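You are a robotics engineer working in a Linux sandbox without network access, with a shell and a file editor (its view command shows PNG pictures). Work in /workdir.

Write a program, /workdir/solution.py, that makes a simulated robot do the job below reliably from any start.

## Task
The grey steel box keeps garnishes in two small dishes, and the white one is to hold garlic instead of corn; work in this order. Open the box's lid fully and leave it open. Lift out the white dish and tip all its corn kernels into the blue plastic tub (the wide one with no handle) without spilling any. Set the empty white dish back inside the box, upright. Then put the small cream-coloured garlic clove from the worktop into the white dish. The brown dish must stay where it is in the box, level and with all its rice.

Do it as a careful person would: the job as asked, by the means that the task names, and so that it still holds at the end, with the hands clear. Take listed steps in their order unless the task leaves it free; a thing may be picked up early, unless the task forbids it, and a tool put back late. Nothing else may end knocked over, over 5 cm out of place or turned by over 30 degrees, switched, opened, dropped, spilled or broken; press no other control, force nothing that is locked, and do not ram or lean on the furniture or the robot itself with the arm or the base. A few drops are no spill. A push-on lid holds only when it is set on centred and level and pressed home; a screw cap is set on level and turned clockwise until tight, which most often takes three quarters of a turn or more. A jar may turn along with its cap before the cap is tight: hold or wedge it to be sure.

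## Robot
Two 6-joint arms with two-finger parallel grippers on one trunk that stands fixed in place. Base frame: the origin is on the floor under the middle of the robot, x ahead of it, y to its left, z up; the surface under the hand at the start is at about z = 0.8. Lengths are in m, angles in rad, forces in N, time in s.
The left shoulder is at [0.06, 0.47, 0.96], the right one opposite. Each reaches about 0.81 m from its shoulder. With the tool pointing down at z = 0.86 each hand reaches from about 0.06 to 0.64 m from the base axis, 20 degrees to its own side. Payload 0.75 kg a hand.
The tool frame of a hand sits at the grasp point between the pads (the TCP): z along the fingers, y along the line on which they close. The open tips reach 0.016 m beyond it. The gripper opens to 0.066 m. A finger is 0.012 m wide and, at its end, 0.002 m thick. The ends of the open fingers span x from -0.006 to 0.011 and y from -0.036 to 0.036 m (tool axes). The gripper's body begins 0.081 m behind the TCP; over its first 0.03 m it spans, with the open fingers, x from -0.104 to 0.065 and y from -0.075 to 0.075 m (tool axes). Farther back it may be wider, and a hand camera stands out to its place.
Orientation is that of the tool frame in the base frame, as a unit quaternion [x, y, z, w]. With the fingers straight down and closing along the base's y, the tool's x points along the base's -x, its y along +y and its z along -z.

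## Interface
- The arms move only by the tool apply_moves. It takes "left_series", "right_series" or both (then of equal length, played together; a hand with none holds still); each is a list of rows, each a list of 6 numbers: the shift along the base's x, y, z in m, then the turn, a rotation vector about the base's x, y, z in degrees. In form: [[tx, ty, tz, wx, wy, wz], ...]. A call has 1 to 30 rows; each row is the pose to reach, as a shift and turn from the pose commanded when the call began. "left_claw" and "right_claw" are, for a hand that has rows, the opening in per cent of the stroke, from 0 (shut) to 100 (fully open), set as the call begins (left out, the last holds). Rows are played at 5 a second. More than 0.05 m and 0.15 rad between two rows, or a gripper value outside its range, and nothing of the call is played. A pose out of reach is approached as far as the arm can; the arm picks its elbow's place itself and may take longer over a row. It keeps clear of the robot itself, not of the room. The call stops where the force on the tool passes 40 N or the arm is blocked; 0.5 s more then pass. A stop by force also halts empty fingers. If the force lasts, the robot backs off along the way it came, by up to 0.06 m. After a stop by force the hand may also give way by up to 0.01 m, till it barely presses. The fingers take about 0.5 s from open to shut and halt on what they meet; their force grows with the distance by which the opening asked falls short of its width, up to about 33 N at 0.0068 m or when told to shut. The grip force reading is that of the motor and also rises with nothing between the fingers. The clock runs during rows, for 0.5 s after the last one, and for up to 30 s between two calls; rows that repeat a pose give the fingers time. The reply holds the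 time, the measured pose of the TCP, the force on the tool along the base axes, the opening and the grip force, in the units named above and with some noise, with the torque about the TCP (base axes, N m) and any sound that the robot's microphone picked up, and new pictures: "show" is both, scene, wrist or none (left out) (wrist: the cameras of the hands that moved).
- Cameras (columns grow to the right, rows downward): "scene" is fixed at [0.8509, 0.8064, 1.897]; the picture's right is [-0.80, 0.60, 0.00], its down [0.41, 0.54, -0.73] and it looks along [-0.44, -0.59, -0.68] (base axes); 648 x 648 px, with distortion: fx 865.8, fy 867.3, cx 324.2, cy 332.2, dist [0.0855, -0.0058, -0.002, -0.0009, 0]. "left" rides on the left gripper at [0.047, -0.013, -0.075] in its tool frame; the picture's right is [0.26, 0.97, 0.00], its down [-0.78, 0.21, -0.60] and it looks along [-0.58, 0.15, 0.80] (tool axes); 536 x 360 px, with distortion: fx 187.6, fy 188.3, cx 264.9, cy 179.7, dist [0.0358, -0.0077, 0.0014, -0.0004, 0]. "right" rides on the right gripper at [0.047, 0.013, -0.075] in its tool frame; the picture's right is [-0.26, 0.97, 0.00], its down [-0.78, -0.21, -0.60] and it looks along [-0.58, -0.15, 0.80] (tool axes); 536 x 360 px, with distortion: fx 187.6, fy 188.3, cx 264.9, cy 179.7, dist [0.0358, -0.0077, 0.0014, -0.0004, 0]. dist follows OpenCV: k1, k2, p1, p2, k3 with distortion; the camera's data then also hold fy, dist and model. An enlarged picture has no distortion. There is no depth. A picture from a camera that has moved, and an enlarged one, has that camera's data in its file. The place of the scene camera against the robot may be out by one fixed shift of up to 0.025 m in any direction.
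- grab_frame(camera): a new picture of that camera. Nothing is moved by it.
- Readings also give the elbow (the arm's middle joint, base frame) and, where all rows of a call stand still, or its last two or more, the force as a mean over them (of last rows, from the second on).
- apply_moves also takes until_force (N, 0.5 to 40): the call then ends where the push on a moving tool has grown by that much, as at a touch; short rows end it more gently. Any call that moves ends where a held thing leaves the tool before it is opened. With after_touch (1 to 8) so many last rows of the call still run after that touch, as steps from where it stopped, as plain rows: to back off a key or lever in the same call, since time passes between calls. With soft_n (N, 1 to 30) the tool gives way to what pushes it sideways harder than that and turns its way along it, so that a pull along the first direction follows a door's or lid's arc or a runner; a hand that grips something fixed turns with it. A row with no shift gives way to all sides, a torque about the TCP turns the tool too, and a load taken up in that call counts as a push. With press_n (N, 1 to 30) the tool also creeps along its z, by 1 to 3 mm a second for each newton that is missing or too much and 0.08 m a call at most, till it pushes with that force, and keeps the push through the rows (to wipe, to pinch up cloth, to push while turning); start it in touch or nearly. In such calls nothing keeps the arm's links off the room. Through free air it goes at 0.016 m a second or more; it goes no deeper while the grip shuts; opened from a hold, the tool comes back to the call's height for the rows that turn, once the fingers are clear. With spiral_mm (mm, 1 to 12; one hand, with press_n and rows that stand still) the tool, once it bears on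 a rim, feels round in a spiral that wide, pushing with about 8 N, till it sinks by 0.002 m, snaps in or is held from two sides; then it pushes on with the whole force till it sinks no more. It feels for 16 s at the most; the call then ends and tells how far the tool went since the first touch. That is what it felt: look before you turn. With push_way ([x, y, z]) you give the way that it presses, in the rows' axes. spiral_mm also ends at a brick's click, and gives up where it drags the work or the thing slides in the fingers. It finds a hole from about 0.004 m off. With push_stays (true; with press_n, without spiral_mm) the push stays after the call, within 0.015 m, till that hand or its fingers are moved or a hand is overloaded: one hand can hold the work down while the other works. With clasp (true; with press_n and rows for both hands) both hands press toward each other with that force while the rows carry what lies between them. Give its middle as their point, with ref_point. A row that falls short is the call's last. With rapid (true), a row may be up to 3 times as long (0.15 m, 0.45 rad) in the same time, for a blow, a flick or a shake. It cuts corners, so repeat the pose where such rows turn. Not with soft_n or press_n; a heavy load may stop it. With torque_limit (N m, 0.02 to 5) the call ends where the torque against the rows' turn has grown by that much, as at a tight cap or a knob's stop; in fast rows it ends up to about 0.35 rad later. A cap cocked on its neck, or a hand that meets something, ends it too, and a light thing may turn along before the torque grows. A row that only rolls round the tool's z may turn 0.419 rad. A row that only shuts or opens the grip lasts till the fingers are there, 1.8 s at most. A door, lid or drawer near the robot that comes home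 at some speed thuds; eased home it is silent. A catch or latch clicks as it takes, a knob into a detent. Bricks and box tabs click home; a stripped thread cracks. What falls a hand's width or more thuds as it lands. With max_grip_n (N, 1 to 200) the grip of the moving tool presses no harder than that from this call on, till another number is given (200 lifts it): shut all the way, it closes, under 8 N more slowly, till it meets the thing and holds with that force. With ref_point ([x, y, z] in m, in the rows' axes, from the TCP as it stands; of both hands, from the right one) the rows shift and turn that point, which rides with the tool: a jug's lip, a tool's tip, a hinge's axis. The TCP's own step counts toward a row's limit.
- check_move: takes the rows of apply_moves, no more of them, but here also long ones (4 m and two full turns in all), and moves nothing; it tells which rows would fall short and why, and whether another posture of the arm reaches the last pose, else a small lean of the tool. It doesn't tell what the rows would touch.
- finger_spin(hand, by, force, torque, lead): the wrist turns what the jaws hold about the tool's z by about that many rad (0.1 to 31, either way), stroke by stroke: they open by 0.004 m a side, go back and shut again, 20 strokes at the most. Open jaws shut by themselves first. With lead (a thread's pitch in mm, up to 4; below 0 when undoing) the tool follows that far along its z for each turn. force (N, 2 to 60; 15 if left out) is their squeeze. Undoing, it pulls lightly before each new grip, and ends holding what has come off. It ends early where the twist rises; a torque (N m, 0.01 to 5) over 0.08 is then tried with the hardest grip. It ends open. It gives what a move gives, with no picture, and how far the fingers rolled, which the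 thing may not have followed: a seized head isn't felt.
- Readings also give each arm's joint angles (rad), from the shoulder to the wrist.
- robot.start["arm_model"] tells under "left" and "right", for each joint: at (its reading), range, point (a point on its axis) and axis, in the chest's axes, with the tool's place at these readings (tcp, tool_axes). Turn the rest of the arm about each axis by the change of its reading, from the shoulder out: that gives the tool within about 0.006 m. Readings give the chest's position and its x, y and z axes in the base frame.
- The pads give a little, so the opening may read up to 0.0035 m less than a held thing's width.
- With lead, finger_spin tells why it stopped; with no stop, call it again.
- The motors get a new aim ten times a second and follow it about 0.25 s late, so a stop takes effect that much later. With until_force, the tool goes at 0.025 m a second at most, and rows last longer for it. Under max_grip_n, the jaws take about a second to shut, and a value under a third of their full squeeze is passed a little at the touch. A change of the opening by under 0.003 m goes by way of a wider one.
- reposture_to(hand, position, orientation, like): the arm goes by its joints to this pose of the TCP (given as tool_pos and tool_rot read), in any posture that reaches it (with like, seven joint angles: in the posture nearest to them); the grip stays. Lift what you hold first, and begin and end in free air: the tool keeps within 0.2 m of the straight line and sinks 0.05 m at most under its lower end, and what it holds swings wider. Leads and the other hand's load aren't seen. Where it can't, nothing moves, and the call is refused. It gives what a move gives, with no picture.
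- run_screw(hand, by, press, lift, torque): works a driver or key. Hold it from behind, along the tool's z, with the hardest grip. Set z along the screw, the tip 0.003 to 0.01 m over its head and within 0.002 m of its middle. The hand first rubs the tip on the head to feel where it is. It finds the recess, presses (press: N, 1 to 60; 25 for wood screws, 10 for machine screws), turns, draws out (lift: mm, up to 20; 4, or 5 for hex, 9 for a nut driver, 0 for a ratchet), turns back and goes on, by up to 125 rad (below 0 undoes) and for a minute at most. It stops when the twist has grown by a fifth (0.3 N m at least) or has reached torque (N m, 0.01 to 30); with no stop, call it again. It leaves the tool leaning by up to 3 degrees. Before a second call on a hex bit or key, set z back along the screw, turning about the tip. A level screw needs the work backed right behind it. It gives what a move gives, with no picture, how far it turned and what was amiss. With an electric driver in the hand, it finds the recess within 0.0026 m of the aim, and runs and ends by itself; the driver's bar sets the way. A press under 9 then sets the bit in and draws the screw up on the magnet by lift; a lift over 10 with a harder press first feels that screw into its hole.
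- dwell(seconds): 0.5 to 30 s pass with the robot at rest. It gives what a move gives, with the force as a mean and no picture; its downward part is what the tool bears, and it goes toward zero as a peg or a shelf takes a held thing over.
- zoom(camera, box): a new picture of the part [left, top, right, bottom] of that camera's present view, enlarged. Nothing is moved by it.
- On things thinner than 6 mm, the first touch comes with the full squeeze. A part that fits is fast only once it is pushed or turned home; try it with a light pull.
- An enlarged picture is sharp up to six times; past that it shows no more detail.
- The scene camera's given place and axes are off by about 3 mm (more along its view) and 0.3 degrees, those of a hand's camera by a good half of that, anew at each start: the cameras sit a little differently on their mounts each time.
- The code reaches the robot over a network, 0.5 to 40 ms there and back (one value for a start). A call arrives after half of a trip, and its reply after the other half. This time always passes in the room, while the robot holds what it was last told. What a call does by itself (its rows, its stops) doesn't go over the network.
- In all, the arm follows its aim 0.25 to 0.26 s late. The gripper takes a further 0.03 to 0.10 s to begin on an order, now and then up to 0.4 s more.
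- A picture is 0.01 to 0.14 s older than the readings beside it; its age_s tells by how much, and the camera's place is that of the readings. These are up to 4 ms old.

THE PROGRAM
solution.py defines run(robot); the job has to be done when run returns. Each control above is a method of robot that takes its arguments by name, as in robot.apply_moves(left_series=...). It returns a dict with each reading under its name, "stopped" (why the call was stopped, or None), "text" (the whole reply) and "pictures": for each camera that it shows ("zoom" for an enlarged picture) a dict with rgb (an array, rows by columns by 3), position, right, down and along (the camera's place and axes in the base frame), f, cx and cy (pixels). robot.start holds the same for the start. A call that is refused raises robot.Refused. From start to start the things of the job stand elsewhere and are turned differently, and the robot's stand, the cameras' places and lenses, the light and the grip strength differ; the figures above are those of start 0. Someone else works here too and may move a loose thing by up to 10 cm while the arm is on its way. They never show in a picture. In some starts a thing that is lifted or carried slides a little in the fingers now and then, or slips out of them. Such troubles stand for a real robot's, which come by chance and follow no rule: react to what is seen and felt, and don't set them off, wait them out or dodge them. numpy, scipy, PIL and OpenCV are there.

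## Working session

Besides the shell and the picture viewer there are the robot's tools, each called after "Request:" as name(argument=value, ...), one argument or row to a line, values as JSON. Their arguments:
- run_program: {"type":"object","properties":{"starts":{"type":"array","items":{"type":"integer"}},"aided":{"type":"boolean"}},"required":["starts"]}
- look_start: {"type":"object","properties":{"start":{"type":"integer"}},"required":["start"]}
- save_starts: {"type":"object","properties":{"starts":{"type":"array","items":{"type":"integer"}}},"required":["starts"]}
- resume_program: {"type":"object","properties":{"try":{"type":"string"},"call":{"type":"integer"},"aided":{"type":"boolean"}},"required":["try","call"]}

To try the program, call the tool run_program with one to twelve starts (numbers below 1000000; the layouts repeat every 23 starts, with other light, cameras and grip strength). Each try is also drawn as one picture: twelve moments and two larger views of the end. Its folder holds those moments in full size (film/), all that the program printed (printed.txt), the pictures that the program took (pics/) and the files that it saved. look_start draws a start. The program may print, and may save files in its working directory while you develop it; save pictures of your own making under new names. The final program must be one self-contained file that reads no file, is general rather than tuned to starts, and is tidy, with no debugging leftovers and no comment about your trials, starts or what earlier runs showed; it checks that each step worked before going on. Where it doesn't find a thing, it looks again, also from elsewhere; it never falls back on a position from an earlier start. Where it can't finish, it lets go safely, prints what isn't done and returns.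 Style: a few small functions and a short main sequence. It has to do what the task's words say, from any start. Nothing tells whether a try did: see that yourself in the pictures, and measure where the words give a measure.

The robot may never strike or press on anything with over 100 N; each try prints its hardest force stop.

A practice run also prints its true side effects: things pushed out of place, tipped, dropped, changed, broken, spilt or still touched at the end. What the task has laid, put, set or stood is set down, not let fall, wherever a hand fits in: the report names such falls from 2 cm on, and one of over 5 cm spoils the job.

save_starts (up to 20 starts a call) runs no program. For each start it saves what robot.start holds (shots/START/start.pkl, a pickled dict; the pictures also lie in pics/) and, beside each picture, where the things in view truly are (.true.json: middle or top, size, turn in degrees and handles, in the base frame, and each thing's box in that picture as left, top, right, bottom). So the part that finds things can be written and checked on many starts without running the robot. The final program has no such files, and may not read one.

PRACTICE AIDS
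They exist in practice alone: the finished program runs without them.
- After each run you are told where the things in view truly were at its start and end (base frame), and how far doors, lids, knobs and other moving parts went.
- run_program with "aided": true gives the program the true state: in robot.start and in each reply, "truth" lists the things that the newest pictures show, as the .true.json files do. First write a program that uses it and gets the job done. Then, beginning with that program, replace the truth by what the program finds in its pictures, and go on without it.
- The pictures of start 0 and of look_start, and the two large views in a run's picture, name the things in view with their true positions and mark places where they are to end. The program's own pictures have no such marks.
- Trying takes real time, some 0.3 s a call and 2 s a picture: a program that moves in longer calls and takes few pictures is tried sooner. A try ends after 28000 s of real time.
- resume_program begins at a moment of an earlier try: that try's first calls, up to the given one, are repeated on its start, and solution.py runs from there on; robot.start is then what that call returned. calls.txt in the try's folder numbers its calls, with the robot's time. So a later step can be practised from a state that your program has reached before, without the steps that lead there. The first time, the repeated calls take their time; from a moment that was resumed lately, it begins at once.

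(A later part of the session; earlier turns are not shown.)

View /tmp/a.png

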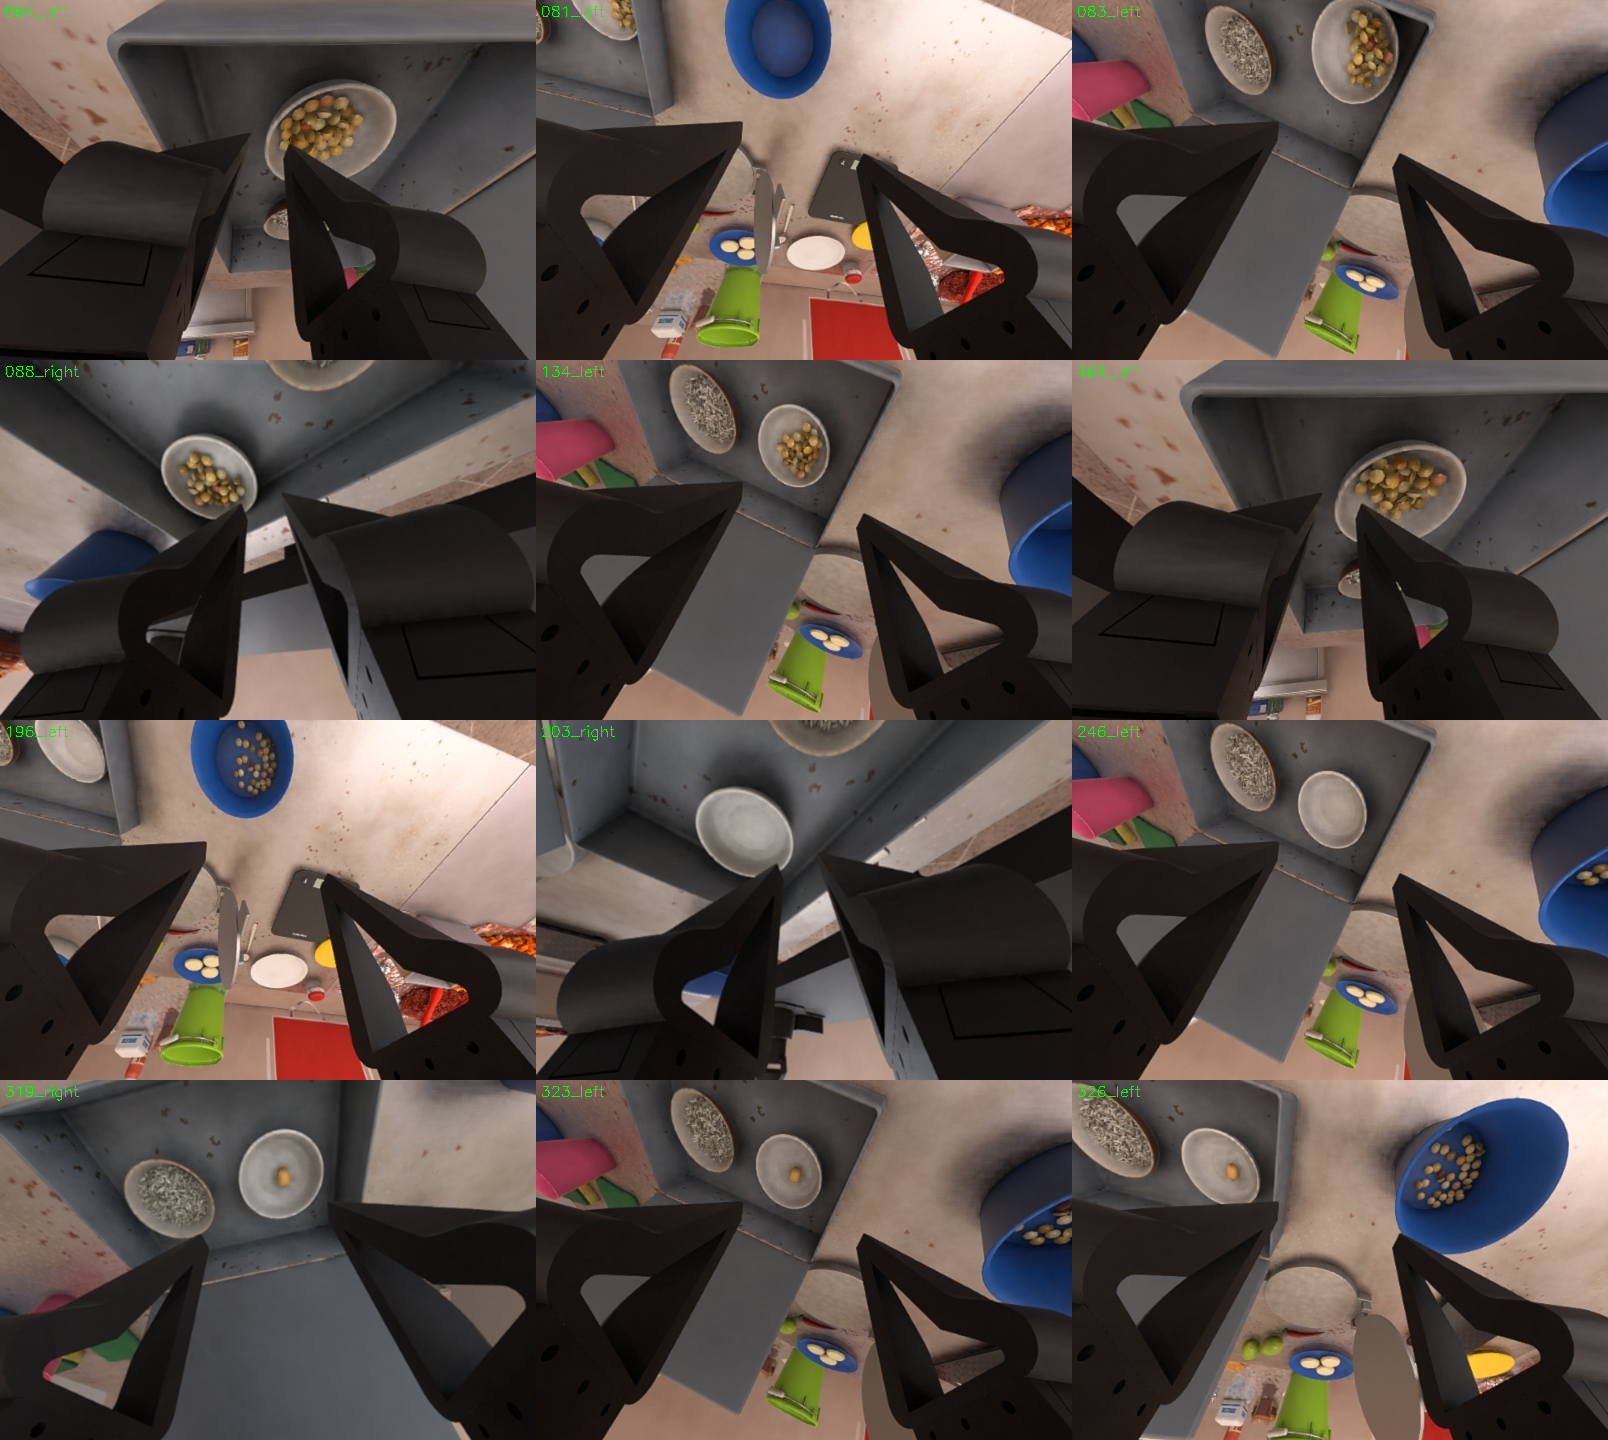

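```bash
cd /workdir; cmp solution.py runs/059_start283/solution.py && echo "identical to the tried file"; wc -l solution.py; grep -nE "open\(|truth|pickle|imwrite|savez|np\.save|np\.load|import " solution.py; sed -n 1,330p solution.py
```

```text
identical to the tried file
894 solution.py
8:from collections import namedtuple
9:from contextlib import suppress
10:from itertools import product
11:from operator import itemgetter
12:from types import SimpleNamespace
14:import cv2
15:import numpy as np
16:from numpy.linalg import norm
17:from scipy.optimize import minimize
18:from scipy.spatial.transform import Rotation
676:    def in_the_open(spot):
"""Open the steel box, tip the white dish's corn into the blue tub, and put the garlic in the dish.

The hand cameras find each thing by fitting its known outline to the picture. Places are kept as
the hand that looked reads them, so that the arm's own errors cancel in the move that follows.
A pose is [x, y, z, heading, lean, roll] in m and degrees: the fingers lean from straight down
toward the heading, and roll about their own axis.
"""
from collections import namedtuple
from contextlib import suppress
from itertools import product
from operator import itemgetter
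from types import SimpleNamespace

import cv2
import numpy as np
from numpy.linalg import norm
from scipy.optimize import minimize
from scipy.spatial.transform import Rotation

WORKTOP = 0.8
BOX_HALF = np.array([0.09, 0.125])
BOX_FLOOR, BOX_WALL, BOX_TOP = 0.004, 0.065, 0.08
HINGE = np.array([0.09, 0.0, BOX_WALL])
HANDLE = np.array([-0.04, 0.0, 0.106])
DISH_RADIUS, DISH_HEIGHT, DISH_OFF_MIDDLE = 0.0422, 0.03, 0.057
TUB_RADIUS, TUB_FOOT_RADIUS, TUB_HEIGHT = 0.0665, 0.047, 0.09

ARM_LENGTH, WRIST_TO_TCP, FULL_OPENING = 0.606, 0.2, 0.066
EASY_SPAN, WORKING_SPAN, LONGEST_SPAN = 0.555, 0.584, 0.595
STAND_EDGE, STAND_TOP = 0.19, 0.835
TRAVEL_HEIGHT = 0.96
LIFT, CARRY = 0.085, 0.14
TRIES = 8
THINNEST_GRIP = 0.0008
DISH_WALL_SLOPE, TUB_WALL_SLOPE = 18, 12
PINCH_RADIUS, PINCH_ABOVE_RIM, PINCH_OPENING, WIDE_PINCH = 0.0405, 0.003, 0.021, 0.034
GARLIC_MIDDLE, GARLIC_OPENING, DISH_BOTTOM = 0.007, 0.036, 0.006
PADS = np.array([0.002, 0.0, 0.009])
LINE_OF_SIGHT = np.linspace([0.047, 0.0, -0.075], [0.008, 0.0, 0.009], 10)
POUR = [(15, 0.06, 0.08), (45, 0.03, 0.04), (78, 0.008, 0.02), (122, 0.008, 0.015)]


class Failure(Exception):
    """A step could not be done."""


# ---------------------------------------------------------------- geometry

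def about(axis, degrees):
    return Rotation.from_euler(axis, degrees, degrees=True)


def orientation(pose):
    return about("ZYZ", np.transpose([pose[3], 180 - pose[4], pose[5]]))


def direction(degrees):
    return np.array([np.cos(np.radians(degrees)), np.sin(np.radians(degrees)), 0.0])


def bearing(vector):
    return np.degrees(np.arctan2(vector[1], vector[0]))


def up(height):
    return np.array([0.0, 0.0, height])


def rings(*layers):
    """Points on level circles, each given as (radius, height)."""
    return np.array([r * direction(a) + up(z) for r, z in layers for a in range(0, 360, 10)])


def finger(side, width):
    """Corners of one finger in the tool frame."""
    return np.array([[0.002 + x * min(0.006 + 0.3 * back, 0.022), side * (width / 2 + y * (0.003 + 0.34 * back)),
                      0.016 - back] for back in np.linspace(0, 0.076, 9) for x in (-1, 1) for y in (0, 1)])


# ---------------------------------------------------------------- seeing

def grey_paint(r, g, b):
    glare = np.maximum(b - 0.2, 0)
    return np.where(b - r > 0.55, 0, np.clip(b - r - glare, 0, 0.3))


def blue(r, g, b):
    return np.clip(b - r - 0.3, 0, 0.8)


def pale(r, g, b):
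    return np.clip(r - 1.5 * np.clip(b - r - 0.1, 0, 0.3), -1.2, 0.1)


def bright_line(r, g, b):
    ridge = cv2.morphologyEx((r + g + b) / 3, cv2.MORPH_TOPHAT, np.ones((7, 7)))
    return cv2.GaussianBlur(np.minimum(ridge / 0.06, 1), (0, 0), 1)


def yellow(r, g, b):
    return np.clip(g - b - 0.7 * np.abs(r - g - 0.1), 0, 0.6)


def yellow_outside_tub(r, g, b):
    tub = np.uint8(blue(r, g, b) > 0.3)
    for outline in cv2.findContours(tub, cv2.RETR_EXTERNAL, cv2.CHAIN_APPROX_SIMPLE)[0]:
        cv2.fillConvexPoly(tub, cv2.convexHull(outline), 1)
    return yellow(r, g, b) * (1 - tub)


Thing = namedtuple("Thing", "name shape colour contrast foot step height_slack", defaults=[0.008])
BOX = Thing("the box", np.array(list(product(*zip(-BOX_HALF, BOX_HALF), (0, BOX_TOP)))),
            grey_paint, 0.1, WORKTOP, 0.02)
TUB = Thing("the tub", rings((TUB_FOOT_RADIUS, 0), (TUB_RADIUS, TUB_HEIGHT)), blue, 0.3, WORKTOP, 0.02)
DISH = Thing("the white dish", rings((0.02, 0.002), (0.035, 0.016), (DISH_RADIUS, DISH_HEIGHT - 0.001)),
             pale, 0.4, WORKTOP + BOX_FLOOR, 0.012)
DISH_IN_TUB = DISH._replace(contrast=0.36)
DISH_ON_WORKTOP = DISH._replace(colour=bright_line, contrast=0.29, foot=WORKTOP)
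CORN = Thing("the corn", rings((0.028, 0.015)), yellow, 0.1, WORKTOP + BOX_FLOOR, 0.01)
GARLIC = Thing("the garlic", rings((0.004, 0.001), (0.0076, 0.004), (0.0087, 0.007), (0.0076, 0.0105), (0.004, 0.0135)),
               yellow_outside_tub, 0.18, WORKTOP, 0.006, 0.0007)
KERNEL = Thing("a spilt kernel", rings((0.0025, 0.0005), (0.005, 0.002), (0.0025, 0.0035)),
               yellow_outside_tub, 0.1, WORKTOP + BOX_FLOOR / 2, 0.004, 0.0007)


def spots(near, within, step, height, allowed):
    """The points of a level grid round a place that pass a test, if one is given."""
    xs, ys = (middle + np.arange(-half, half + 1e-6, step) for middle, half in zip(near, np.broadcast_to(within, 2)))
    return np.array([spot for spot in np.array(list(product(xs, ys, [height]))) if allowed is None or allowed(spot)])


class View:
    """One picture of a hand camera, without distortion, and the part that the hand leaves free."""

    def __init__(self, picture, tcp, hidden):
        self.lens = np.array([[picture["f"], 0, picture["cx"]], [0, picture["fy"], picture["cy"]], [0, 0, 1]])
        self.axes = np.array([picture["right"], picture["down"], picture["along"]])
        self.eye, self.tcp = np.array(picture["position"]), tcp
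        rgb = cv2.undistort(np.float32(picture["rgb"]) + 4, self.lens, np.array(picture["dist"]))
        self.tone = np.log(cv2.GaussianBlur(np.maximum(rgb, 4), (0, 0), 0.7))
        blocked = np.uint8(rgb.min(axis=2) < 3.9)
        for body in hidden:
            cv2.fillConvexPoly(blocked, cv2.convexHull(np.int32(self.pixels(body))), 1)
        self.free = cv2.dilate(blocked, np.ones((9, 9))) == 0

    def pixels(self, points):
        seen = (points - self.eye) @ (self.lens @ self.axes).T
        return np.float32(seen[:, :2] / np.maximum(seen[:, 2:], 0.005))

    def worktop_tone(self):
        """The worktop's colour, from the warmer of the pixels that it may fill."""
        grid = np.array(list(product(np.arange(0.26, 0.55, 0.005), np.arange(-0.4, 0.5, 0.005), [WORKTOP])))
        u, v = np.int32(self.pixels(grid)).T
        inside = (u >= 0) & (v >= 0) & (u < self.free.shape[1]) & (v < self.free.shape[0])
        u, v = u[inside], v[inside]
        tones = self.tone[v, u][self.free[v, u]]
        warmth = tones[:, 0] - tones[:, 2]
        return np.median(tones[warmth > np.percentile(warmth, 70)], axis=0)

    def summer(self, values):
        """A function that gives the sum of the values, and the free area, within a convex outline."""
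        layers = np.dstack([values * self.free, self.free])
        totals = np.pad(np.cumsum(layers, axis=1, dtype=float), ((0, 0), (1, 0), (0, 0)))

        def total(outline):
            hull = cv2.convexHull(outline)[:, 0]
            hull = np.roll(hull, -hull[:, 1].argmin(), axis=0)
            low = hull[:, 1].argmax()
            rows = np.arange(max(int(np.ceil(hull[0, 1])), 0), min(int(hull[low, 1]) + 1, len(totals)))
            ends = []
            for side in (hull[:low + 1], np.vstack([hull[:1], hull[:low - 1:-1]])):
                at = np.clip(np.interp(rows, side[:, 1], side[:, 0]) + 0.5, 0, totals.shape[1] - 1.001)
                k, part = at.astype(int), at[:, None] % 1
                ends.append((totals[rows, k] * (1 - part) + totals[rows, k + 1] * part).sum(axis=0))
            return ends[0] - ends[1]
        return total

    def contrast(self, total, points):
        """Mean value inside an outline and in a band round it; None where too little is in view."""
        outline = self.pixels(points)
        middle = outline.mean(axis=0)
        inner, outer = total(outline), total(middle + 1.35 * (outline - middle))
        band = outer - inner
        if inner[1] < np.clip(0.3 * cv2.contourArea(cv2.convexHull(outline)), 20, 8000) or band[1] < 0.12 * inner[1]:
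            return None
        return inner[0] / inner[1], band[0] / band[1]

    def fit(self, thing, total, start, yaw):
        """Slide, turn and tilt the thing's outline until it best covers the thing in the picture."""
        middle = thing.shape.mean(axis=0)
        sight = (start + middle - self.eye) / (self.eye - start - middle)[2]
        slack = np.array([0.04, 0.04, thing.height_slack, 0.2, 0.05, 0.05])
        weight = 0.1 * np.sqrt(total(self.pixels(thing.shape + start))[1])

        def placed(x):
            """The outline's points as seen, and the foot's place with the hand's tilt error taken out."""
            tilt = Rotation.from_rotvec([x[4], x[5], 0])
            centre = start + middle + [x[0], x[1], 0] - x[2] * sight
            points = centre + (tilt * Rotation.from_rotvec(up(np.radians(yaw) + x[3]))).apply(thing.shape - middle)
            return points, self.tcp + tilt.inv().apply(centre - self.tcp) - middle

        def cost(x):
            points, foot = placed(x)
            return weight * np.sum((np.r_[foot - start, x[3:]] / slack) ** 2) - total(self.pixels(points))[0]

        x = np.zeros(6)
        for size in (0.6, -0.4, 0.2):
            corners = np.vstack([x, x + size * np.diag([thing.step, thing.step, *slack[2:]])])
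            x = minimize(cost, x, method="Nelder-Mead", options=dict(initial_simplex=corners, maxfev=350)).x
        points, foot = placed(x)
        return np.r_[foot, yaw + np.degrees(x[3])], points

    def find_rim(self, thing, values, candidates):
        """Find a dish that has the worktop's colour by the bright line of its rim."""
        layers = np.float32(np.dstack([values * self.free, self.free]))

        def along(radius):
            ring = self.pixels(np.vstack(candidates[:, None] + rings((radius, DISH_HEIGHT))))
            return cv2.remap(layers, ring.reshape(len(candidates), -1, 2), None, cv2.INTER_LINEAR).mean(axis=1).T

        (on_rim, in_view), (round_it, _) = along(DISH_RADIUS - 0.001), along(DISH_RADIUS + 0.006)
        scores = (on_rim - round_it) / np.maximum(in_view, 0.67)
        return np.r_[candidates[scores.argmax()], 0] if scores.max() > thing.contrast else None

    def find(self, thing, near, within, allowed=None):
        """[x, y, z, yaw] of the middle of the thing's foot, or None if it is not seen near there."""
        values = thing.colour(*self.tone.transpose(2, 0, 1))
        if thing is DISH_ON_WORKTOP:
            return self.find_rim(thing, values, spots(near, within, 0.002, thing.foot, allowed))
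        total = self.summer(values)
        best, start, levels = 0, None, None
        for spot in spots(near, within, thing.step, thing.foot, allowed):
            means = self.contrast(total, thing.shape + spot)
            if means and means[0] - means[1] > best:
                best, start, levels = means[0] - means[1], spot, means
        if best < thing.contrast / 2:
            return None
        evidence = self.summer(np.clip((values - np.mean(levels)) / (best / 2), -1, 1))
        place, points = self.fit(thing, evidence, start, near[3] if len(near) > 3 else 0)
        means = self.contrast(total, points)
        stands_out = means and means[0] - means[1] > thing.contrast
        return place if stands_out and norm(place[:3] - start) < 0.012 + thing.shape[:, 0].max() else None

    def yellow_area(self, vessel, margin):
        """How much of a vessel's inside is yellower than the rest of it by the margin, in square metres."""
        inside = np.zeros(self.free.shape, np.uint8)
        outline = self.pixels(rings((0.036, DISH_HEIGHT)) + vessel[:3])
        cv2.fillConvexPoly(inside, cv2.convexHull(np.int32(outline)), 1)
        tones = self.tone[(inside > 0) & self.free]
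        if not tones.size:
            raise Failure("the fingers hide what is to be checked")
        tint = (tones[:, 0] + tones[:, 1]) / 2 - tones[:, 2]
        return np.pi * 0.036 ** 2 * np.sum(tint > np.percentile(tint, 25) + margin) / inside.sum()


# ---------------------------------------------------------------- planning

def shifted(pose, shift):
    return pose + np.r_[shift, 0, 0, 0]


def drawn_back(pose, distance):
    return shifted(pose, orientation(pose).apply([0, 0, -distance]))


def raised(pose, height):
    return shifted(pose, up(height))


def padded(pose):
    """The pose that has the middle of the fingers' pads where the given one has the TCP."""
    return shifted(pose, -orientation(pose).apply(PADS))


def in_box(box, point):
    """A point given in the box's own frame, in the base frame."""
    return box[:3] + about("z", box[3]).apply(point)


def path(poses, step):
    """The rows that lead from the first pose through the others."""
    rows = []
    for a, b in zip(poses, poses[1:]):
        count = max(norm(b[:3] - a[:3]) / step, np.abs(b[3:] - a[3:]).sum() / 8, 1)
        rows += list(np.linspace(a, b, int(np.ceil(count)) + 1)[1:])
    return rows


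def gripper(width):
    """Points on the fingers, the rail, the camera mounts and the wrist, in the tool frame."""
    rail = product((-0.03, 0, 0.03), np.linspace(-0.075, 0.075, 11), (-0.081, -0.12))
    mounts = product(np.linspace(-0.104, 0.065, 12), (-0.03, 0, 0.03), (-0.081, -0.12))
    wrist = rings((0.045, -0.16), (0.045, -0.2), (0.045, -0.24))[::3]
    return np.vstack([finger(-1, width), finger(1, width), list(rail), list(mounts), wrist])


def outside(points, low, high):
    gap = np.maximum(np.array(low) - points, points - high)
    return norm(np.maximum(gap, 0), axis=1) + np.minimum(gap.max(axis=1), 0)


def room_in_tub(pose, body, tub):
    """The least distance from the body to the wall of the tub that it reaches into."""
    points = orientation(pose).apply(body) + pose[:3] - tub[:3]
    wall = np.interp(points[:, 2], (0, TUB_HEIGHT), (TUB_FOOT_RADIUS, TUB_RADIUS)) - 0.002
    return np.maximum(wall - norm(points[:, :2], axis=1), points[:, 2] - TUB_HEIGHT).min()


def clearance(poses, body, box, vessels):
    """The least distance from the body to the open box, the things behind it, the stand and round vessels."""
    points = np.vstack([orientation(pose).apply(body) + pose[:3] for pose in poses])
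    local = about("z", -box[3]).apply(points - box[:3])
    beyond = outside(local[:, :2], -BOX_HALF, BOX_HALF)
    walls = max((np.maximum(one_side, local[:, 2] - BOX_WALL) for one_side in (beyond, -beyond - 0.003)), key=np.min)
    hook = outside(local, [-0.104, -0.055, -1], [-0.09, 0, 0.05])
    hook_grip = outside(local, [-0.122, -0.017, -1], [-0.09, 0.017, 0.043])
    behind = outside(local, [BOX_HALF[0], -1, 0], [1, 1, 0.25])
    stand = outside(points, [-1, -1, 0], [STAND_EDGE, 1, STAND_TOP])
    rounds = [np.maximum(norm(points[:, :2] - place[:2], axis=1) - thing.shape[:, 0].max(),
                         points[:, 2] - place[2] - thing.shape[:, 2].max()) for thing, place in vessels]
    return np.min([walls, hook, hook_grip, behind, stand, *rounds])


# ---------------------------------------------------------------- one arm

class Hand:
    """One arm with its gripper and camera."""

    def __init__(self, robot, side):
        self.robot, self.side = robot, side
```

```bash
cd /workdir; sed -n 331,640p solution.py
```

```text
        self.shoulder = np.add(robot.start["arm_model"][side]["point"][1], robot.start["chest position"])
        self.outward = np.sign(self.shoulder[1])
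        self.read(robot.start)
        self.pose, self.commanded = np.r_[self.position, 0, 0, 0], self.rotation
        self.white = None
        self.load = None
        self.berth = None

    def read(self, reply):
        self.position = np.array(reply[self.side + "_tool_pos"])
        self.rotation = Rotation.from_quat(reply[self.side + "_tool_rot"])
        self.width, self.squeeze = reply[self.side + "_grip_width"], reply[self.side + "_gripper_force"]

    def span(self, pose):
        """The line from the shoulder to the wrist."""
        return drawn_back(pose, WRIST_TO_TCP)[:3] - self.shoulder

    def reaches(self, *poses):
        """Whether the arm can take these poses well inside its length and its wrist's ranges."""
        poses = np.array(poses)
        tool = orientation(poses.T)
        span = poses[:, :3] - tool.apply(up(WRIST_TO_TCP)) - self.shoulder
        length = norm(span, axis=1)
        if length.max() > WORKING_SPAN or length.min() < 0.23:
            return False
        slope = np.degrees(np.arcsin(span[:, 2] / length) - np.arccos(length / ARM_LENGTH))
        wrist = about("ZY", np.c_[bearing(span.T), 90 - slope]).inv() * tool
        twist, bend, spin = np.abs(wrist.as_euler("ZYZ", degrees=True)).T
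        return twist.max() < 130 and bend.min() > 15 and bend.max() < 120 and spin.max() < 165

    def drawn_in(self, pose, length):
        """The pose, shifted on the level so that the arm need not stretch beyond the length."""
        span = self.span(pose)
        excess = norm(span[:2]) - np.sqrt(length ** 2 - span[2] ** 2)
        return shifted(pose, -max(excess, 0) * direction(bearing(span)))

    def play(self, rows, **options):
        """Play rows in one call. Returns how many were done, and what stopped the rest."""
        series, turn = [], self.commanded
        for row in rows:
            wanted = (orientation(row) * turn.inv()).as_rotvec()
            turn = Rotation.from_rotvec(wanted * 0.145 / max(norm(wanted), 0.145)) * turn
            series.append([*(row - self.pose)[:3], *(turn * self.commanded.inv()).as_rotvec(degrees=True)])
        try:
            reply = self.robot.apply_moves(**{self.side + "_series": np.array(series).tolist()}, **options)
        except self.robot.Refused as refusal:
            raise Failure(f"a move was refused ({refusal})") from refusal
        self.read(reply)
        if not reply["stopped"] and "out of reach" not in reply["text"]:
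            self.pose, self.commanded = rows[-1], turn
            return len(rows), None
        done = np.argmin([norm(row[:3] - self.position) + 0.2 * (orientation(row) * self.rotation.inv()).magnitude()
                          for row in rows])
        self.pose, self.commanded = np.r_[self.position, rows[done][3:]], self.rotation
        if "left the tool" in reply["text"]:
            self.load = None
            raise Failure(f"what the {self.side} hand held slipped out")
        return done, reply["stopped"] or "out of reach"

    def claw(self, opening):
        return {} if opening is None else {self.side + "_claw": 100 * opening / FULL_OPENING}

    def move(self, *poses, step=0.03, opening=None):
        """Go through the poses. The joints' friction can pass for a touch, so it takes several stops to end it."""
        rows = [self.drawn_in(row, LONGEST_SPAN) for row in path([self.pose, *poses], step)]
        stops = 0
        while rows:
            done, trouble = self.play(rows[:22], **self.claw(opening))
            rows = rows[done:]
            if trouble:
                stops, rows = stops + 1, path([self.pose, *rows], step)
            if stops > 3:
                raise Failure(f"the {self.side} hand was held up ({trouble})")

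    def glide(self, pose, way=None):
        """Come down on a line, along the fingers if no way is given, in short steps that each make up
        for the soft arm's straying. A touch ends it and is eased. Returns the height that is left."""
        way = orientation(pose).apply(up(1)) if way is None else way
        free_lead = self.pose[:3] - self.position
        for _ in range(25):
            rest, height = (pose[:3] - self.position) @ way, self.position[2]
            if rest < 0.001:
                break
            step = min(np.clip(0.3 * rest, 0.0035, 0.012), rest)
            _, stopped = self.play([shifted(pose, self.pose[:3] - self.position - (rest - step) * way)])
            lead = self.pose[:3] - self.position
            if not stopped and (self.position[2] - height) / way[2] > 0.7 * step:
                free_lead = lead
            elif stopped or (lead - free_lead)[2] / way[2] > (1.7 if rest < 0.02 else 2.7) * step:
                self.play([np.r_[self.position + free_lead + up(0.002), pose[3:]]])
                break
        return self.position[2] - pose[2]

    def grip(self, opening, force=200):
        self.play([self.pose] * (5 if force > 8 else 10), max_grip_n=force, **self.claw(opening))

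    def hold(self, points, berth):
        """Note the held thing: points round it, as seen from the TCP at the pose where it can be set down."""
        self.load, self.berth = orientation(berth).inv().apply(points - berth[:3]), berth

    def release(self):
        self.grip(max(self.width + 0.01, 0.018))
        self.load = None
        self.move(raised(self.pose, LIFT), step=0.015)

    def set_down(self):
        self.move(raised(self.berth, CARRY), raised(self.berth, 0.08), step=0.02)
        for _ in range(2):
            if self.glide(raised(self.berth, -0.003), way=up(-1)) < 0.012:
                break
        self.release()

    def fingertips(self):
        """The height of the lowest point of the fingers."""
        return self.position[2] + self.rotation.apply(gripper(self.width))[:, 2].min()

    def travel(self, pose, opening=None):
        """Go to a pose by way of a height that clears the tub and the box."""
        ends = [self.drawn_in(raised(p, max(TRAVEL_HEIGHT - p[2], 0)), EASY_SPAN) for p in (self.pose, pose)]
        self.move(*ends, pose, opening=opening)

    def park(self):
        self.travel(np.array([0.3, 0.38 * self.outward, 1.1, -20 * self.outward, 0, 0]))

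    def vantage(self, point, distance):
        """The most upright pose that points the fingers at a point from a distance, with the arm at ease."""
        heading = bearing(point - self.shoulder)
        poses = [drawn_back(np.r_[point, heading, lean, heading], distance) for lean in range(0, 65, 5)]
        return next((pose for pose in poses if self.reaches(pose) and norm(self.span(pose)) < EASY_SPAN), poses[-1])

    def look(self, *ignored):
        """A view without the fingers, their load and any bodies to be ignored, given as points round them."""
        picture = self.robot.grab_frame(camera=self.side)["pictures"][self.side]
        parts = [finger(-1, self.width), finger(1, self.width)] + ([] if self.load is None else [self.load])
        view = View(picture, self.position, [*(self.rotation.apply(p) + self.position for p in parts), *ignored])
        if self.white is None:
            self.white = view.worktop_tone()
        view.tone -= self.white
        return view

    def search(self, thing, near, within, distance, views=5, allowed=None):
        """Look for a thing from above where it should be, and if need be from round about."""
        for dx, dy in ((0, 0), (-0.06, 0), (0.07, 0), (-0.03, 0.12), (-0.03, -0.12))[:views]:
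            point = np.array([near[0] + dx, near[1] + dy, thing.foot + thing.shape[:, 2].max()])
            self.travel(self.vantage(point, distance))
            if self.load is None and self.width < FULL_OPENING - 0.005:
                self.grip(FULL_OPENING)
            place = self.look().find(thing, near, within, allowed)
            if place is not None:
                return place
        raise Failure(f"{thing.name} was not found")

    def home_in(self, thing, place, offset, opening=None, distances=(0.085, 0.05, 0.028)):
        """Approach a pose that is fixed to a thing, and look for the thing again from each distance."""
        self.travel(drawn_back(shifted(offset, place[:3]), distances[0]), opening=opening)
        for distance in distances:
            if distance < distances[0]:
                self.glide(drawn_back(shifted(offset, place[:3]), distance))
            seen = self.look().find(thing, place, max(3 * thing.step, 0.03))
            if seen is None or norm(seen[:2] - place[:2]) > 0.035:
                raise Failure(f"{thing.name} is no longer where it was")
            place = seen
        return place


# ---------------------------------------------------------------- the lid

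def on_lid(box, point, angle):
    """Where a point, given in the box's frame with the lid shut, is with the lid opened by the angle."""
    return in_box(box, HINGE + about("y", angle).apply(point - HINGE))


def at_handle(box, angle):
    return drawn_back(np.r_[on_lid(box, HANDLE, angle), 90 + box[3], 25, 0], 0.004)


def under_lid(box, angle):
    return np.r_[on_lid(box, HINGE + [-0.14, 0.08, 0], angle), box[3] - 28, 57, 0]


def take_handle(hand, box):
    """Grip the lid's handle. Returns the box's place as this grip gives it."""
    seen = hand.search(BOX, box, 0.12, 0.22)
    seen = hand.home_in(BOX, seen, shifted(at_handle(seen, 0), -seen[:3]), distances=[0.08])
    if norm(seen[:2] - box[:2]) > 0.035:
        raise Failure("the box is no longer where it was")
    hand.move(drawn_back(at_handle(seen, 0), 0.04), opening=0.04)
    hand.glide(at_handle(seen, 0))
    hand.grip(0, force=15)
    if not 0.002 < hand.width < 0.014:
        raise Failure("the lid's handle was missed")
    return seen + np.r_[hand.position - at_handle(seen, 0)[:3], 0]


def open_lid(left, right, job):
    """The right hand raises the lid by its handle, then the left one swings it over from beneath."""
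    job.box = left.search(BOX, left.search(BOX, [0.43, -0.1], 0.16, 0.24), 0.04, 0.2)
    left.park()
    box = take_handle(right, job.box)
    arc = [at_handle(box, angle) for angle in range(0, 49, 4)]
    entry = under_lid(job.box, 30)
    right.move(*arc[1:])
    if right.width < 0.002:
        raise Failure("the lid's handle slipped out")
    left.move(shifted(entry, [-0.08, 0.06, 0.1]), shifted(entry, [-0.05, 0.02, 0.01]), opening=0)
    left.move(entry, under_lid(job.box, 36), step=0.015)
    right.grip(0.025)
    right.move(shifted(right.pose, [0.01, -0.02, 0.05]))
    right.park()
    left.move(*[under_lid(job.box, angle) for angle in np.linspace(36, 91, 16)[1:]])
    left.move(shifted(left.pose, [-0.12, 0.04, 0.04]), opening=FULL_OPENING)
    corn = left.search(CORN, in_box(job.box, [0, 0.03, 0]), (0.06, 0.11), 0.19)
    note_home(job, left.search(DISH, corn, 0.024, 0.15))


def note_home(job, dish):
    """Take the white dish's place as its own, and place the box and the brown dish by it."""
    to_middle = about("z", job.box[3]).apply([0, np.sign(job.box[1] - dish[1]) * DISH_OFF_MIDDLE, 0])
    job.home = dish
    job.box = np.r_[dish[:3] + to_middle - up(BOX_FLOOR), job.box[3]]
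    job.brown_dish = dish + np.r_[2 * to_middle, 0]


# ---------------------------------------------------------------- the corn

def best_of(options, what):
    """The entry with the highest merit among (merit, entry) pairs."""
    if not options:
        raise Failure(f"{what} is out of reach")
    return max(options, key=itemgetter(0))[1]


def plan_pinch(hand, job):
    """A pose, relative to the foot of the dish at its place, with one finger inside the rim and one outside."""
    toward = bearing(job.home[:3] - hand.shoulder)
    body = gripper(PINCH_OPENING)
    options = []
    for aside, lean, veer in product(range(-24, 20, 8), range(12, 36, 3), (-15, 0, 15, 30)):
        side, heading = 180 + hand.outward * aside, toward + hand.outward * veer
        rim = PINCH_RADIUS * direction(side) + up(DISH_HEIGHT + PINCH_ABOVE_RIM)
        pinch = np.r_[rim, heading, lean, heading + hand.outward * (90 - aside)]
        pose = shifted(pinch, job.home[:3])
        if hand.reaches(pose, raised(pose, 0.05)):
            room = clearance([pose], body, job.box, [(TUB, job.tub)])
            wall_slope = -lean * np.cos(np.radians(heading - side))
            options.append((min(room, job.pinch_room) - 0.0004 * abs(wall_slope - DISH_WALL_SLOPE), pinch))
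    return best_of(options, DISH.name)


def adapted_pinches(hand, pinch, opening, job):
    """The pinch, turned and rocked to fit where the dish has fallen, as (merit, pose). The pads rock the dish along."""
    straight = pinch[5] - pinch[3] + bearing(job.dish[:3] - hand.shoulder)
    pads = pinch[:3] + orientation(pinch).apply(PADS)
    body = gripper(opening)
    in_tub = job.dish_seen_as is DISH_IN_TUB
    for turn, rock in product(straight + np.arange(-150, 151, 15), range(-40, 41, 5)):
        heading, pitch, roll = (about("z", turn) * orientation(pinch) * about("x", rock)).as_euler("ZYZ", degrees=True)
        heading -= 360 * np.round((heading - roll - pinch[3] + pinch[5] - turn) / 360)
        offset = padded(np.r_[about("z", turn).apply(pads), heading, 180 - pitch, roll])
        pose = shifted(offset, job.dish[:3])
        if hand.reaches(pose, raised(pose, 0.05)):
            room = clearance([pose], body, job.box, [(DISH, job.brown_dish)] + ([] if in_tub else [(TUB, job.tub)]))
            room = min(room, room_in_tub(pose, body, job.tub)) if in_tub else room
            if room > -0.002:
                yield min(room, 0.008) - 0.0002 * abs(rock) - 0.00001 * abs(turn), offset


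def plan_dish(left, right, job):
    """The hand for the dish, its pinch at the dish's own place, its pinch where the dish is, and its opening."""
    if norm(job.dish[:2] - job.home[:2]) < 0.009:
        pinch = plan_pinch(left, job)
        return left, pinch, pinch, PINCH_OPENING
    opening = WIDE_PINCH if job.dish_seen_as is DISH_ON_WORKTOP else PINCH_OPENING
    options = []
    for hand, bonus in ((left, 0.005), (right, 0)):
        pinch = plan_pinch(hand, job)
        options += [(merit + bonus, (hand, pinch, offset, opening))
                    for merit, offset in adapted_pinches(hand, pinch, opening, job)]
    return best_of(options, DISH.name)


def take_dish(hand, pinch, offset, opening, job):
    """Lift the dish by its rim."""
    seen = hand.home_in(job.dish_seen_as, job.dish, offset, opening)
    if hand.glide(shifted(offset, seen[:3])) > 0.005:
        job.pinch_room += 0.005
        raise Failure("the fingers did not get down to the dish")
    hand.grip(0)
    if not THINNEST_GRIP < hand.width < 0.014:
        raise Failure("the dish's rim was missed")
    home = (job.home + seen - job.dish)[:3]
    hand.hold(DISH.shape * [1.15, 1.15, 1] + home, shifted(pinch, home))
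    hand.move(raised(hand.pose, CARRY), step=0.012)


def pouring_poses(pinch, tub, heading):
    """Poses that tip the held dish about its far lip over the middle of the tub."""
    lip = orientation(pinch).inv().apply(DISH_RADIUS * direction(pinch[3]) + up(DISH_HEIGHT) - pinch[:3])
    poses = []
    for tip, ahead, height in POUR:
        pose = np.r_[tub[:3] + ahead * direction(heading) + up(TUB_HEIGHT + height), heading, pinch[4] - tip, pinch[5]]
        poses.append(shifted(pose, -orientation(pose).apply(lip)))
    return poses


def plan_pour(hand, pinch, job):
    """The direction in which the dish is tipped with the most room."""
    straight = pinch[5] + bearing(job.tub[:3] - hand.shoulder)
    body = gripper(0.004)
    options = []
```

```bash
cd /workdir; sed -n 641,920p solution.py
```

```text
    for heading in straight + np.arange(-160, 161, 5):
        poses = pouring_poses(pinch, job.tub, heading)
        if hand.reaches(*poses):
            way = path([hand.pose, poses[0]], 0.02)[::2]
            room = min(clearance(path(poses, 0.03), body, job.box, [(TUB, job.tub)]),
                       clearance(way, np.vstack([body, hand.load]), job.box, [(TUB, job.tub)]))
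            options.append((min(room, 0.025) - 0.00005 * abs(heading - hand.pose[3]), heading))
    return best_of(options, TUB.name)


def tub_stays(hand, job):
    """Look at the tub again, and tell whether it still stands where it did."""
    seen = hand.look().find(TUB, job.tub, 0.12)
    if seen is None:
        raise Failure("the tub is no longer where it was")
    moved, job.tub = norm(seen[:2] - job.tub[:2]), seen
    return moved < 0.02


def pour(hand, pinch, job):
    for _ in range(4):
        heading = plan_pour(hand, pinch, job)
        hand.move(pouring_poses(pinch, job.tub, heading)[0], step=0.02)
        if tub_stays(hand, job):
            break
    else:
        raise Failure("the tub does not stand still")
    *tipping, tipped = pouring_poses(pinch, job.tub, heading)
    hand.move(*tipping, step=0.02)
    hand.move(*[tipped + [0, 0, 0, 0, swing, 0] for swing in (0, 6, 0, 6, 0, 0, 0)], step=0.005)
    hand.move(*tipping[::-1])


def find_dish(hand, job):
    """Find the white dish upright in the box or, should it have fallen, in the tub or on the worktop."""
    def in_the_open(spot):
        return np.any(np.abs(spot[:2] - job.box[:2]) > BOX_HALF + 0.03) and norm(spot[:2] - job.tub[:2]) > 0.08

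    places = [(DISH, job.home, 0.048, None), (DISH_IN_TUB, job.tub, 0.012, None),
              (DISH_ON_WORKTOP, (job.home + job.tub) / 2 - [0.04, 0, 0, 0], (0.132, 0.18), in_the_open)]
    for views, (thing, near, within, allowed) in product((1, 5), places):
        with suppress(Failure):
            job.dish, job.dish_seen_as = hand.search(thing, near, within, 0.15, views, allowed), thing
            if job.dish[2] > DISH.foot - 0.016:
                return
    raise Failure("the white dish was not found standing upright")


def holds_corn(hand, job):
    find_dish(hand, job)
    return hand.look().yellow_area(job.dish, 0.15) > 15e-6


def corn_in_tub(hand, job):
    job.tub = hand.search(TUB, job.tub, 0.12, 0.15)
    return hand.look().yellow_area(job.tub, 0.4) > 300e-6


def empty_dish(left, right, job):
    """The left hand pours. The right one only puts back a dish that has fallen where the left one has no room."""
    tub_last_seen, job.tub = job.tub, left.search(TUB, [0.4, 0.22], 0.2, 0.22)
    full = holds_corn(left, job)
    if job.dish_seen_as is not DISH and job.tub_before_fall is None:
        job.tub_before_fall = tub_last_seen
    hand, pinch, offset, opening = plan_dish(left, right, job)
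    if hand is right:
        left.park()
    take_dish(hand, pinch, offset, opening, job)
    if full and hand is left:
        pour(hand, pinch, job)
    hand.set_down()
    if hand is right:
        right.park()
    if holds_corn(left, job) or job.dish_seen_as is not DISH:
        raise Failure("the white dish is not back in the box and empty")
    if not corn_in_tub(left, job):
        print("Not done: the corn has left the dish, but it is not in the tub")


def restore_tub(left, right, job):
    """Should a falling dish have knocked the tub aside, slide it back by its rim."""
    def way_back():
        job.tub = left.search(TUB, job.tub, 0.12, 0.15)
        return np.r_[(job.tub_before_fall - job.tub)[:2], 0]

    if job.tub_before_fall is None or norm(shift := way_back()) < 0.03:
        return
    pinch = np.r_[job.tub[:3] + [-TUB_RADIUS, 0, TUB_HEIGHT], 0, TUB_WALL_SLOPE, 90]
    left.travel(drawn_back(pinch, 0.05), opening=0.04)
    left.glide(pinch)
    left.grip(0)
    left.move(shifted(left.pose, shift), step=0.005)
    left.release()
    if norm(way_back()) > 0.03:
        raise Failure("the tub is not back at its place")


# ---------------------------------------------------------------- the garlic

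def reach_options(hand, point, opening, vessels, job):
    """Poses with level fingertips round a point that stays in sight, as (merit, pose): best if roomy and upright."""
    toward = bearing(point - hand.shoulder)
    body = np.vstack([gripper(opening), LINE_OF_SIGHT])
    options = []
    for lean, veer, spin in product((0, 10, 20, 30, 40), range(-180, 180, 15), range(-120, 121, 15)):
        pose = padded(np.r_[point, toward + veer, lean, veer + spin])
        slant = abs(orientation(pose).apply([0, 1, 0])[2])
        if (lean or not veer) and slant < 0.1 and hand.reaches(pose, raised(pose, 0.05)):
            room = clearance([pose, drawn_back(pose, LIFT)], body, job.box, vessels)
            stretch = max(norm(hand.span(pose)) + 0.03 - EASY_SPAN, 0)
            strain = 0.0002 * lean + 0.03 * slant + 0.3 * stretch + 0.00001 * abs(spin)
            if room > job.garlic_room:
                options.append((min(2 * room, 0.018 + 0.5 * room, 0.03) - strain, pose))
    return options


def plan_garlic(hands, garlic, job):
    """The hand that best takes the garlic and brings it into the dish, and its two poses relative to them."""
    vessels = [(TUB, job.tub), (DISH, job.brown_dish), (DISH, job.dish)]
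    options = []
    for hand in hands:
        picks = reach_options(hand, garlic[:3] + up(GARLIC_MIDDLE), GARLIC_OPENING, vessels, job)
        drops = reach_options(hand, job.dish[:3] + up(DISH_BOTTOM + GARLIC_MIDDLE), 0.026, vessels[:2], job)
        if picks and drops:
            (pick_merit, pick), (drop_merit, drop) = (max(found, key=itemgetter(0)) for found in (picks, drops))
            plan = hand, shifted(pick, -garlic[:3]), shifted(drop, -job.dish[:3])
            options.append((2 * pick_merit + drop_merit, plan))
    return best_of(options, GARLIC.name)


def take_garlic(hand, garlic, pick, job):
    """Feel for the worktop with the garlic between the open fingers, see that it lies right, and lift it."""
    thing = GARLIC
    for _ in range(4):
        garlic = hand.home_in(thing, garlic, pick, GARLIC_OPENING)
        hand.glide(raised(shifted(pick, garlic[:3]), -0.01), way=up(-1))
        if hand.fingertips() > WORKTOP + 0.011:
            job.garlic_room += 0.003
            raise Failure("the fingers did not get down to the garlic")
        thing = GARLIC._replace(foot=np.clip(hand.fingertips(), WORKTOP - 0.006, WORKTOP + 0.008))
        garlic = hand.look().find(thing, garlic, 0.018)
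        if garlic is None:
            raise Failure("the garlic is no longer where it was")
        astray = garlic[:3] + up(GARLIC_MIDDLE) - hand.position - hand.rotation.apply(PADS)
        if np.all(np.abs(hand.rotation.inv().apply(astray)) < (0.006, 0.007, 0.0033)):
            break
        pick = shifted(pick, np.clip(astray / 2, -0.003, 0.003) * [1, 1, 0])
        hand.move(raised(hand.pose, LIFT))
    else:
        raise Failure("the fingers did not get round the garlic")
    hand.grip(0, force=7)
    if not 0.008 < hand.width < 0.026:
        raise Failure("the garlic was missed")
    hand.hold(GARLIC.shape + garlic[:3], np.r_[hand.position, pick[3:]])
    hand.move(raised(hand.pose, LIFT), step=0.015)
    if hand.width < 0.008:
        hand.load = None
        raise Failure("the garlic slipped out")


def garlic_in_dish(hand, job):
    job.dish = hand.search(DISH, job.dish, 0.036, 0.15)
    return hand.look().find(GARLIC._replace(foot=job.dish[2] + DISH_BOTTOM), job.dish, 0.024) is not None


def clear_of_vessels(job, offset=0):
    """A test for places outside the tub and the dishes, for a hand that reads places off by the offset."""
    vessels = (job.tub + offset, 0.055), (job.dish + offset, 0.04), (job.brown_dish + offset, 0.045)
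    return lambda spot: all(norm(spot[:2] - place[:2]) > radius for place, radius in vessels)


def find_fallen_garlic(hand, job):
    """Look for the garlic in the box, from over its front wall, and place it by the white dish."""
    offset = hand.search(DISH, job.dish, 0.048, 0.15) - job.dish
    allowed = clear_of_vessels(job, offset)
    garlic = hand.search(GARLIC, job.box + offset, (0.1, 0.13), 0.2, allowed=allowed)
    garlic = hand.search(GARLIC, garlic + [0.024, 0, 0, 0], 0.048, 0.15, views=1, allowed=allowed) - offset
    inside = BOX_HALF - 0.012
    return np.r_[np.clip(garlic[:2], job.box[:2] - inside, job.box[:2] + inside), garlic[2:]]


def find_garlic(left, right, job):
    """The garlic's place, as the left hand reads it."""
    with suppress(Failure):
        garlic = left.search(GARLIC, [0.34, 0.05], (0.13, 0.33), 0.25, allowed=clear_of_vessels(job))
        return left.search(GARLIC, garlic, 0.03, 0.15, views=1, allowed=clear_of_vessels(job))
    left.park()
    garlic = find_fallen_garlic(right, job)
    right.park()
    return garlic


def add_garlic(left, right, job):
    if garlic_in_dish(left, job):
        return
    garlic = find_garlic(left, right, job)
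    hand, pick, drop = plan_garlic((left, right), garlic, job)
    if hand is right:
        left.park()
        garlic = right.search(GARLIC, garlic, 0.048, 0.15, allowed=clear_of_vessels(job))
    take_garlic(hand, garlic, pick, job)
    job.dish = hand.home_in(DISH, job.dish, drop, distances=(0.085, 0.042))
    for _ in range(2):
        if hand.glide(shifted(drop, job.dish[:3])) < 0.01:
            break
    hand.release()
    if not garlic_in_dish(hand, job):
        raise Failure("the garlic is not in the white dish")


# ---------------------------------------------------------------- the job

def withdraw(*hands):
    for hand in hands:
        with suppress(Failure):
            if hand.load is not None:
                hand.set_down()
        with suppress(Failure):
            if hand.squeeze > 3 and THINNEST_GRIP < hand.width < 0.05:
                hand.grip(max(hand.width + 0.012, 0.02))
            hand.load = None
            hand.park()


def check_for_spills(left, right, job):
    """Look over the box and the worktop, and report any corn that lies there."""
    dishes = [DISH.shape + place[:3] for place in (job.home, job.brown_dish)]
    right.park()
    for point in (job.home[:3], (job.home + job.tub)[:3] / 2):
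        left.travel(left.vantage(point, 0.18), opening=FULL_OPENING)
        if left.look(*dishes).find(KERNEL, [0.4, point[1]], (0.14, 0.16)) is not None:
            print("Not done: some corn lies spilt outside the tub")
            return


def run(robot):
    hands = Hand(robot, "left"), Hand(robot, "right")
    job = SimpleNamespace(pinch_room=0.011, garlic_room=-0.006, tub=None, tub_before_fall=None)
    steps = [(open_lid, "open the lid"), (empty_dish, "empty the white dish into the tub"),
             (restore_tub, "see that the tub is at its place"), (add_garlic, "put the garlic into the white dish"),
             (check_for_spills, "check for spilt corn")]
    withdraw(*hands)
    for number, (step, _) in enumerate(steps):
        for _ in range(TRIES):
            try:
                step(*hands, job)
                break
            except Failure as failure:
                print(f"Trouble: {failure}")
                withdraw(*hands)
        else:
            print("Not done:", "; ".join(name for _, name in steps[number:]))
            return
    withdraw(*hands)
```

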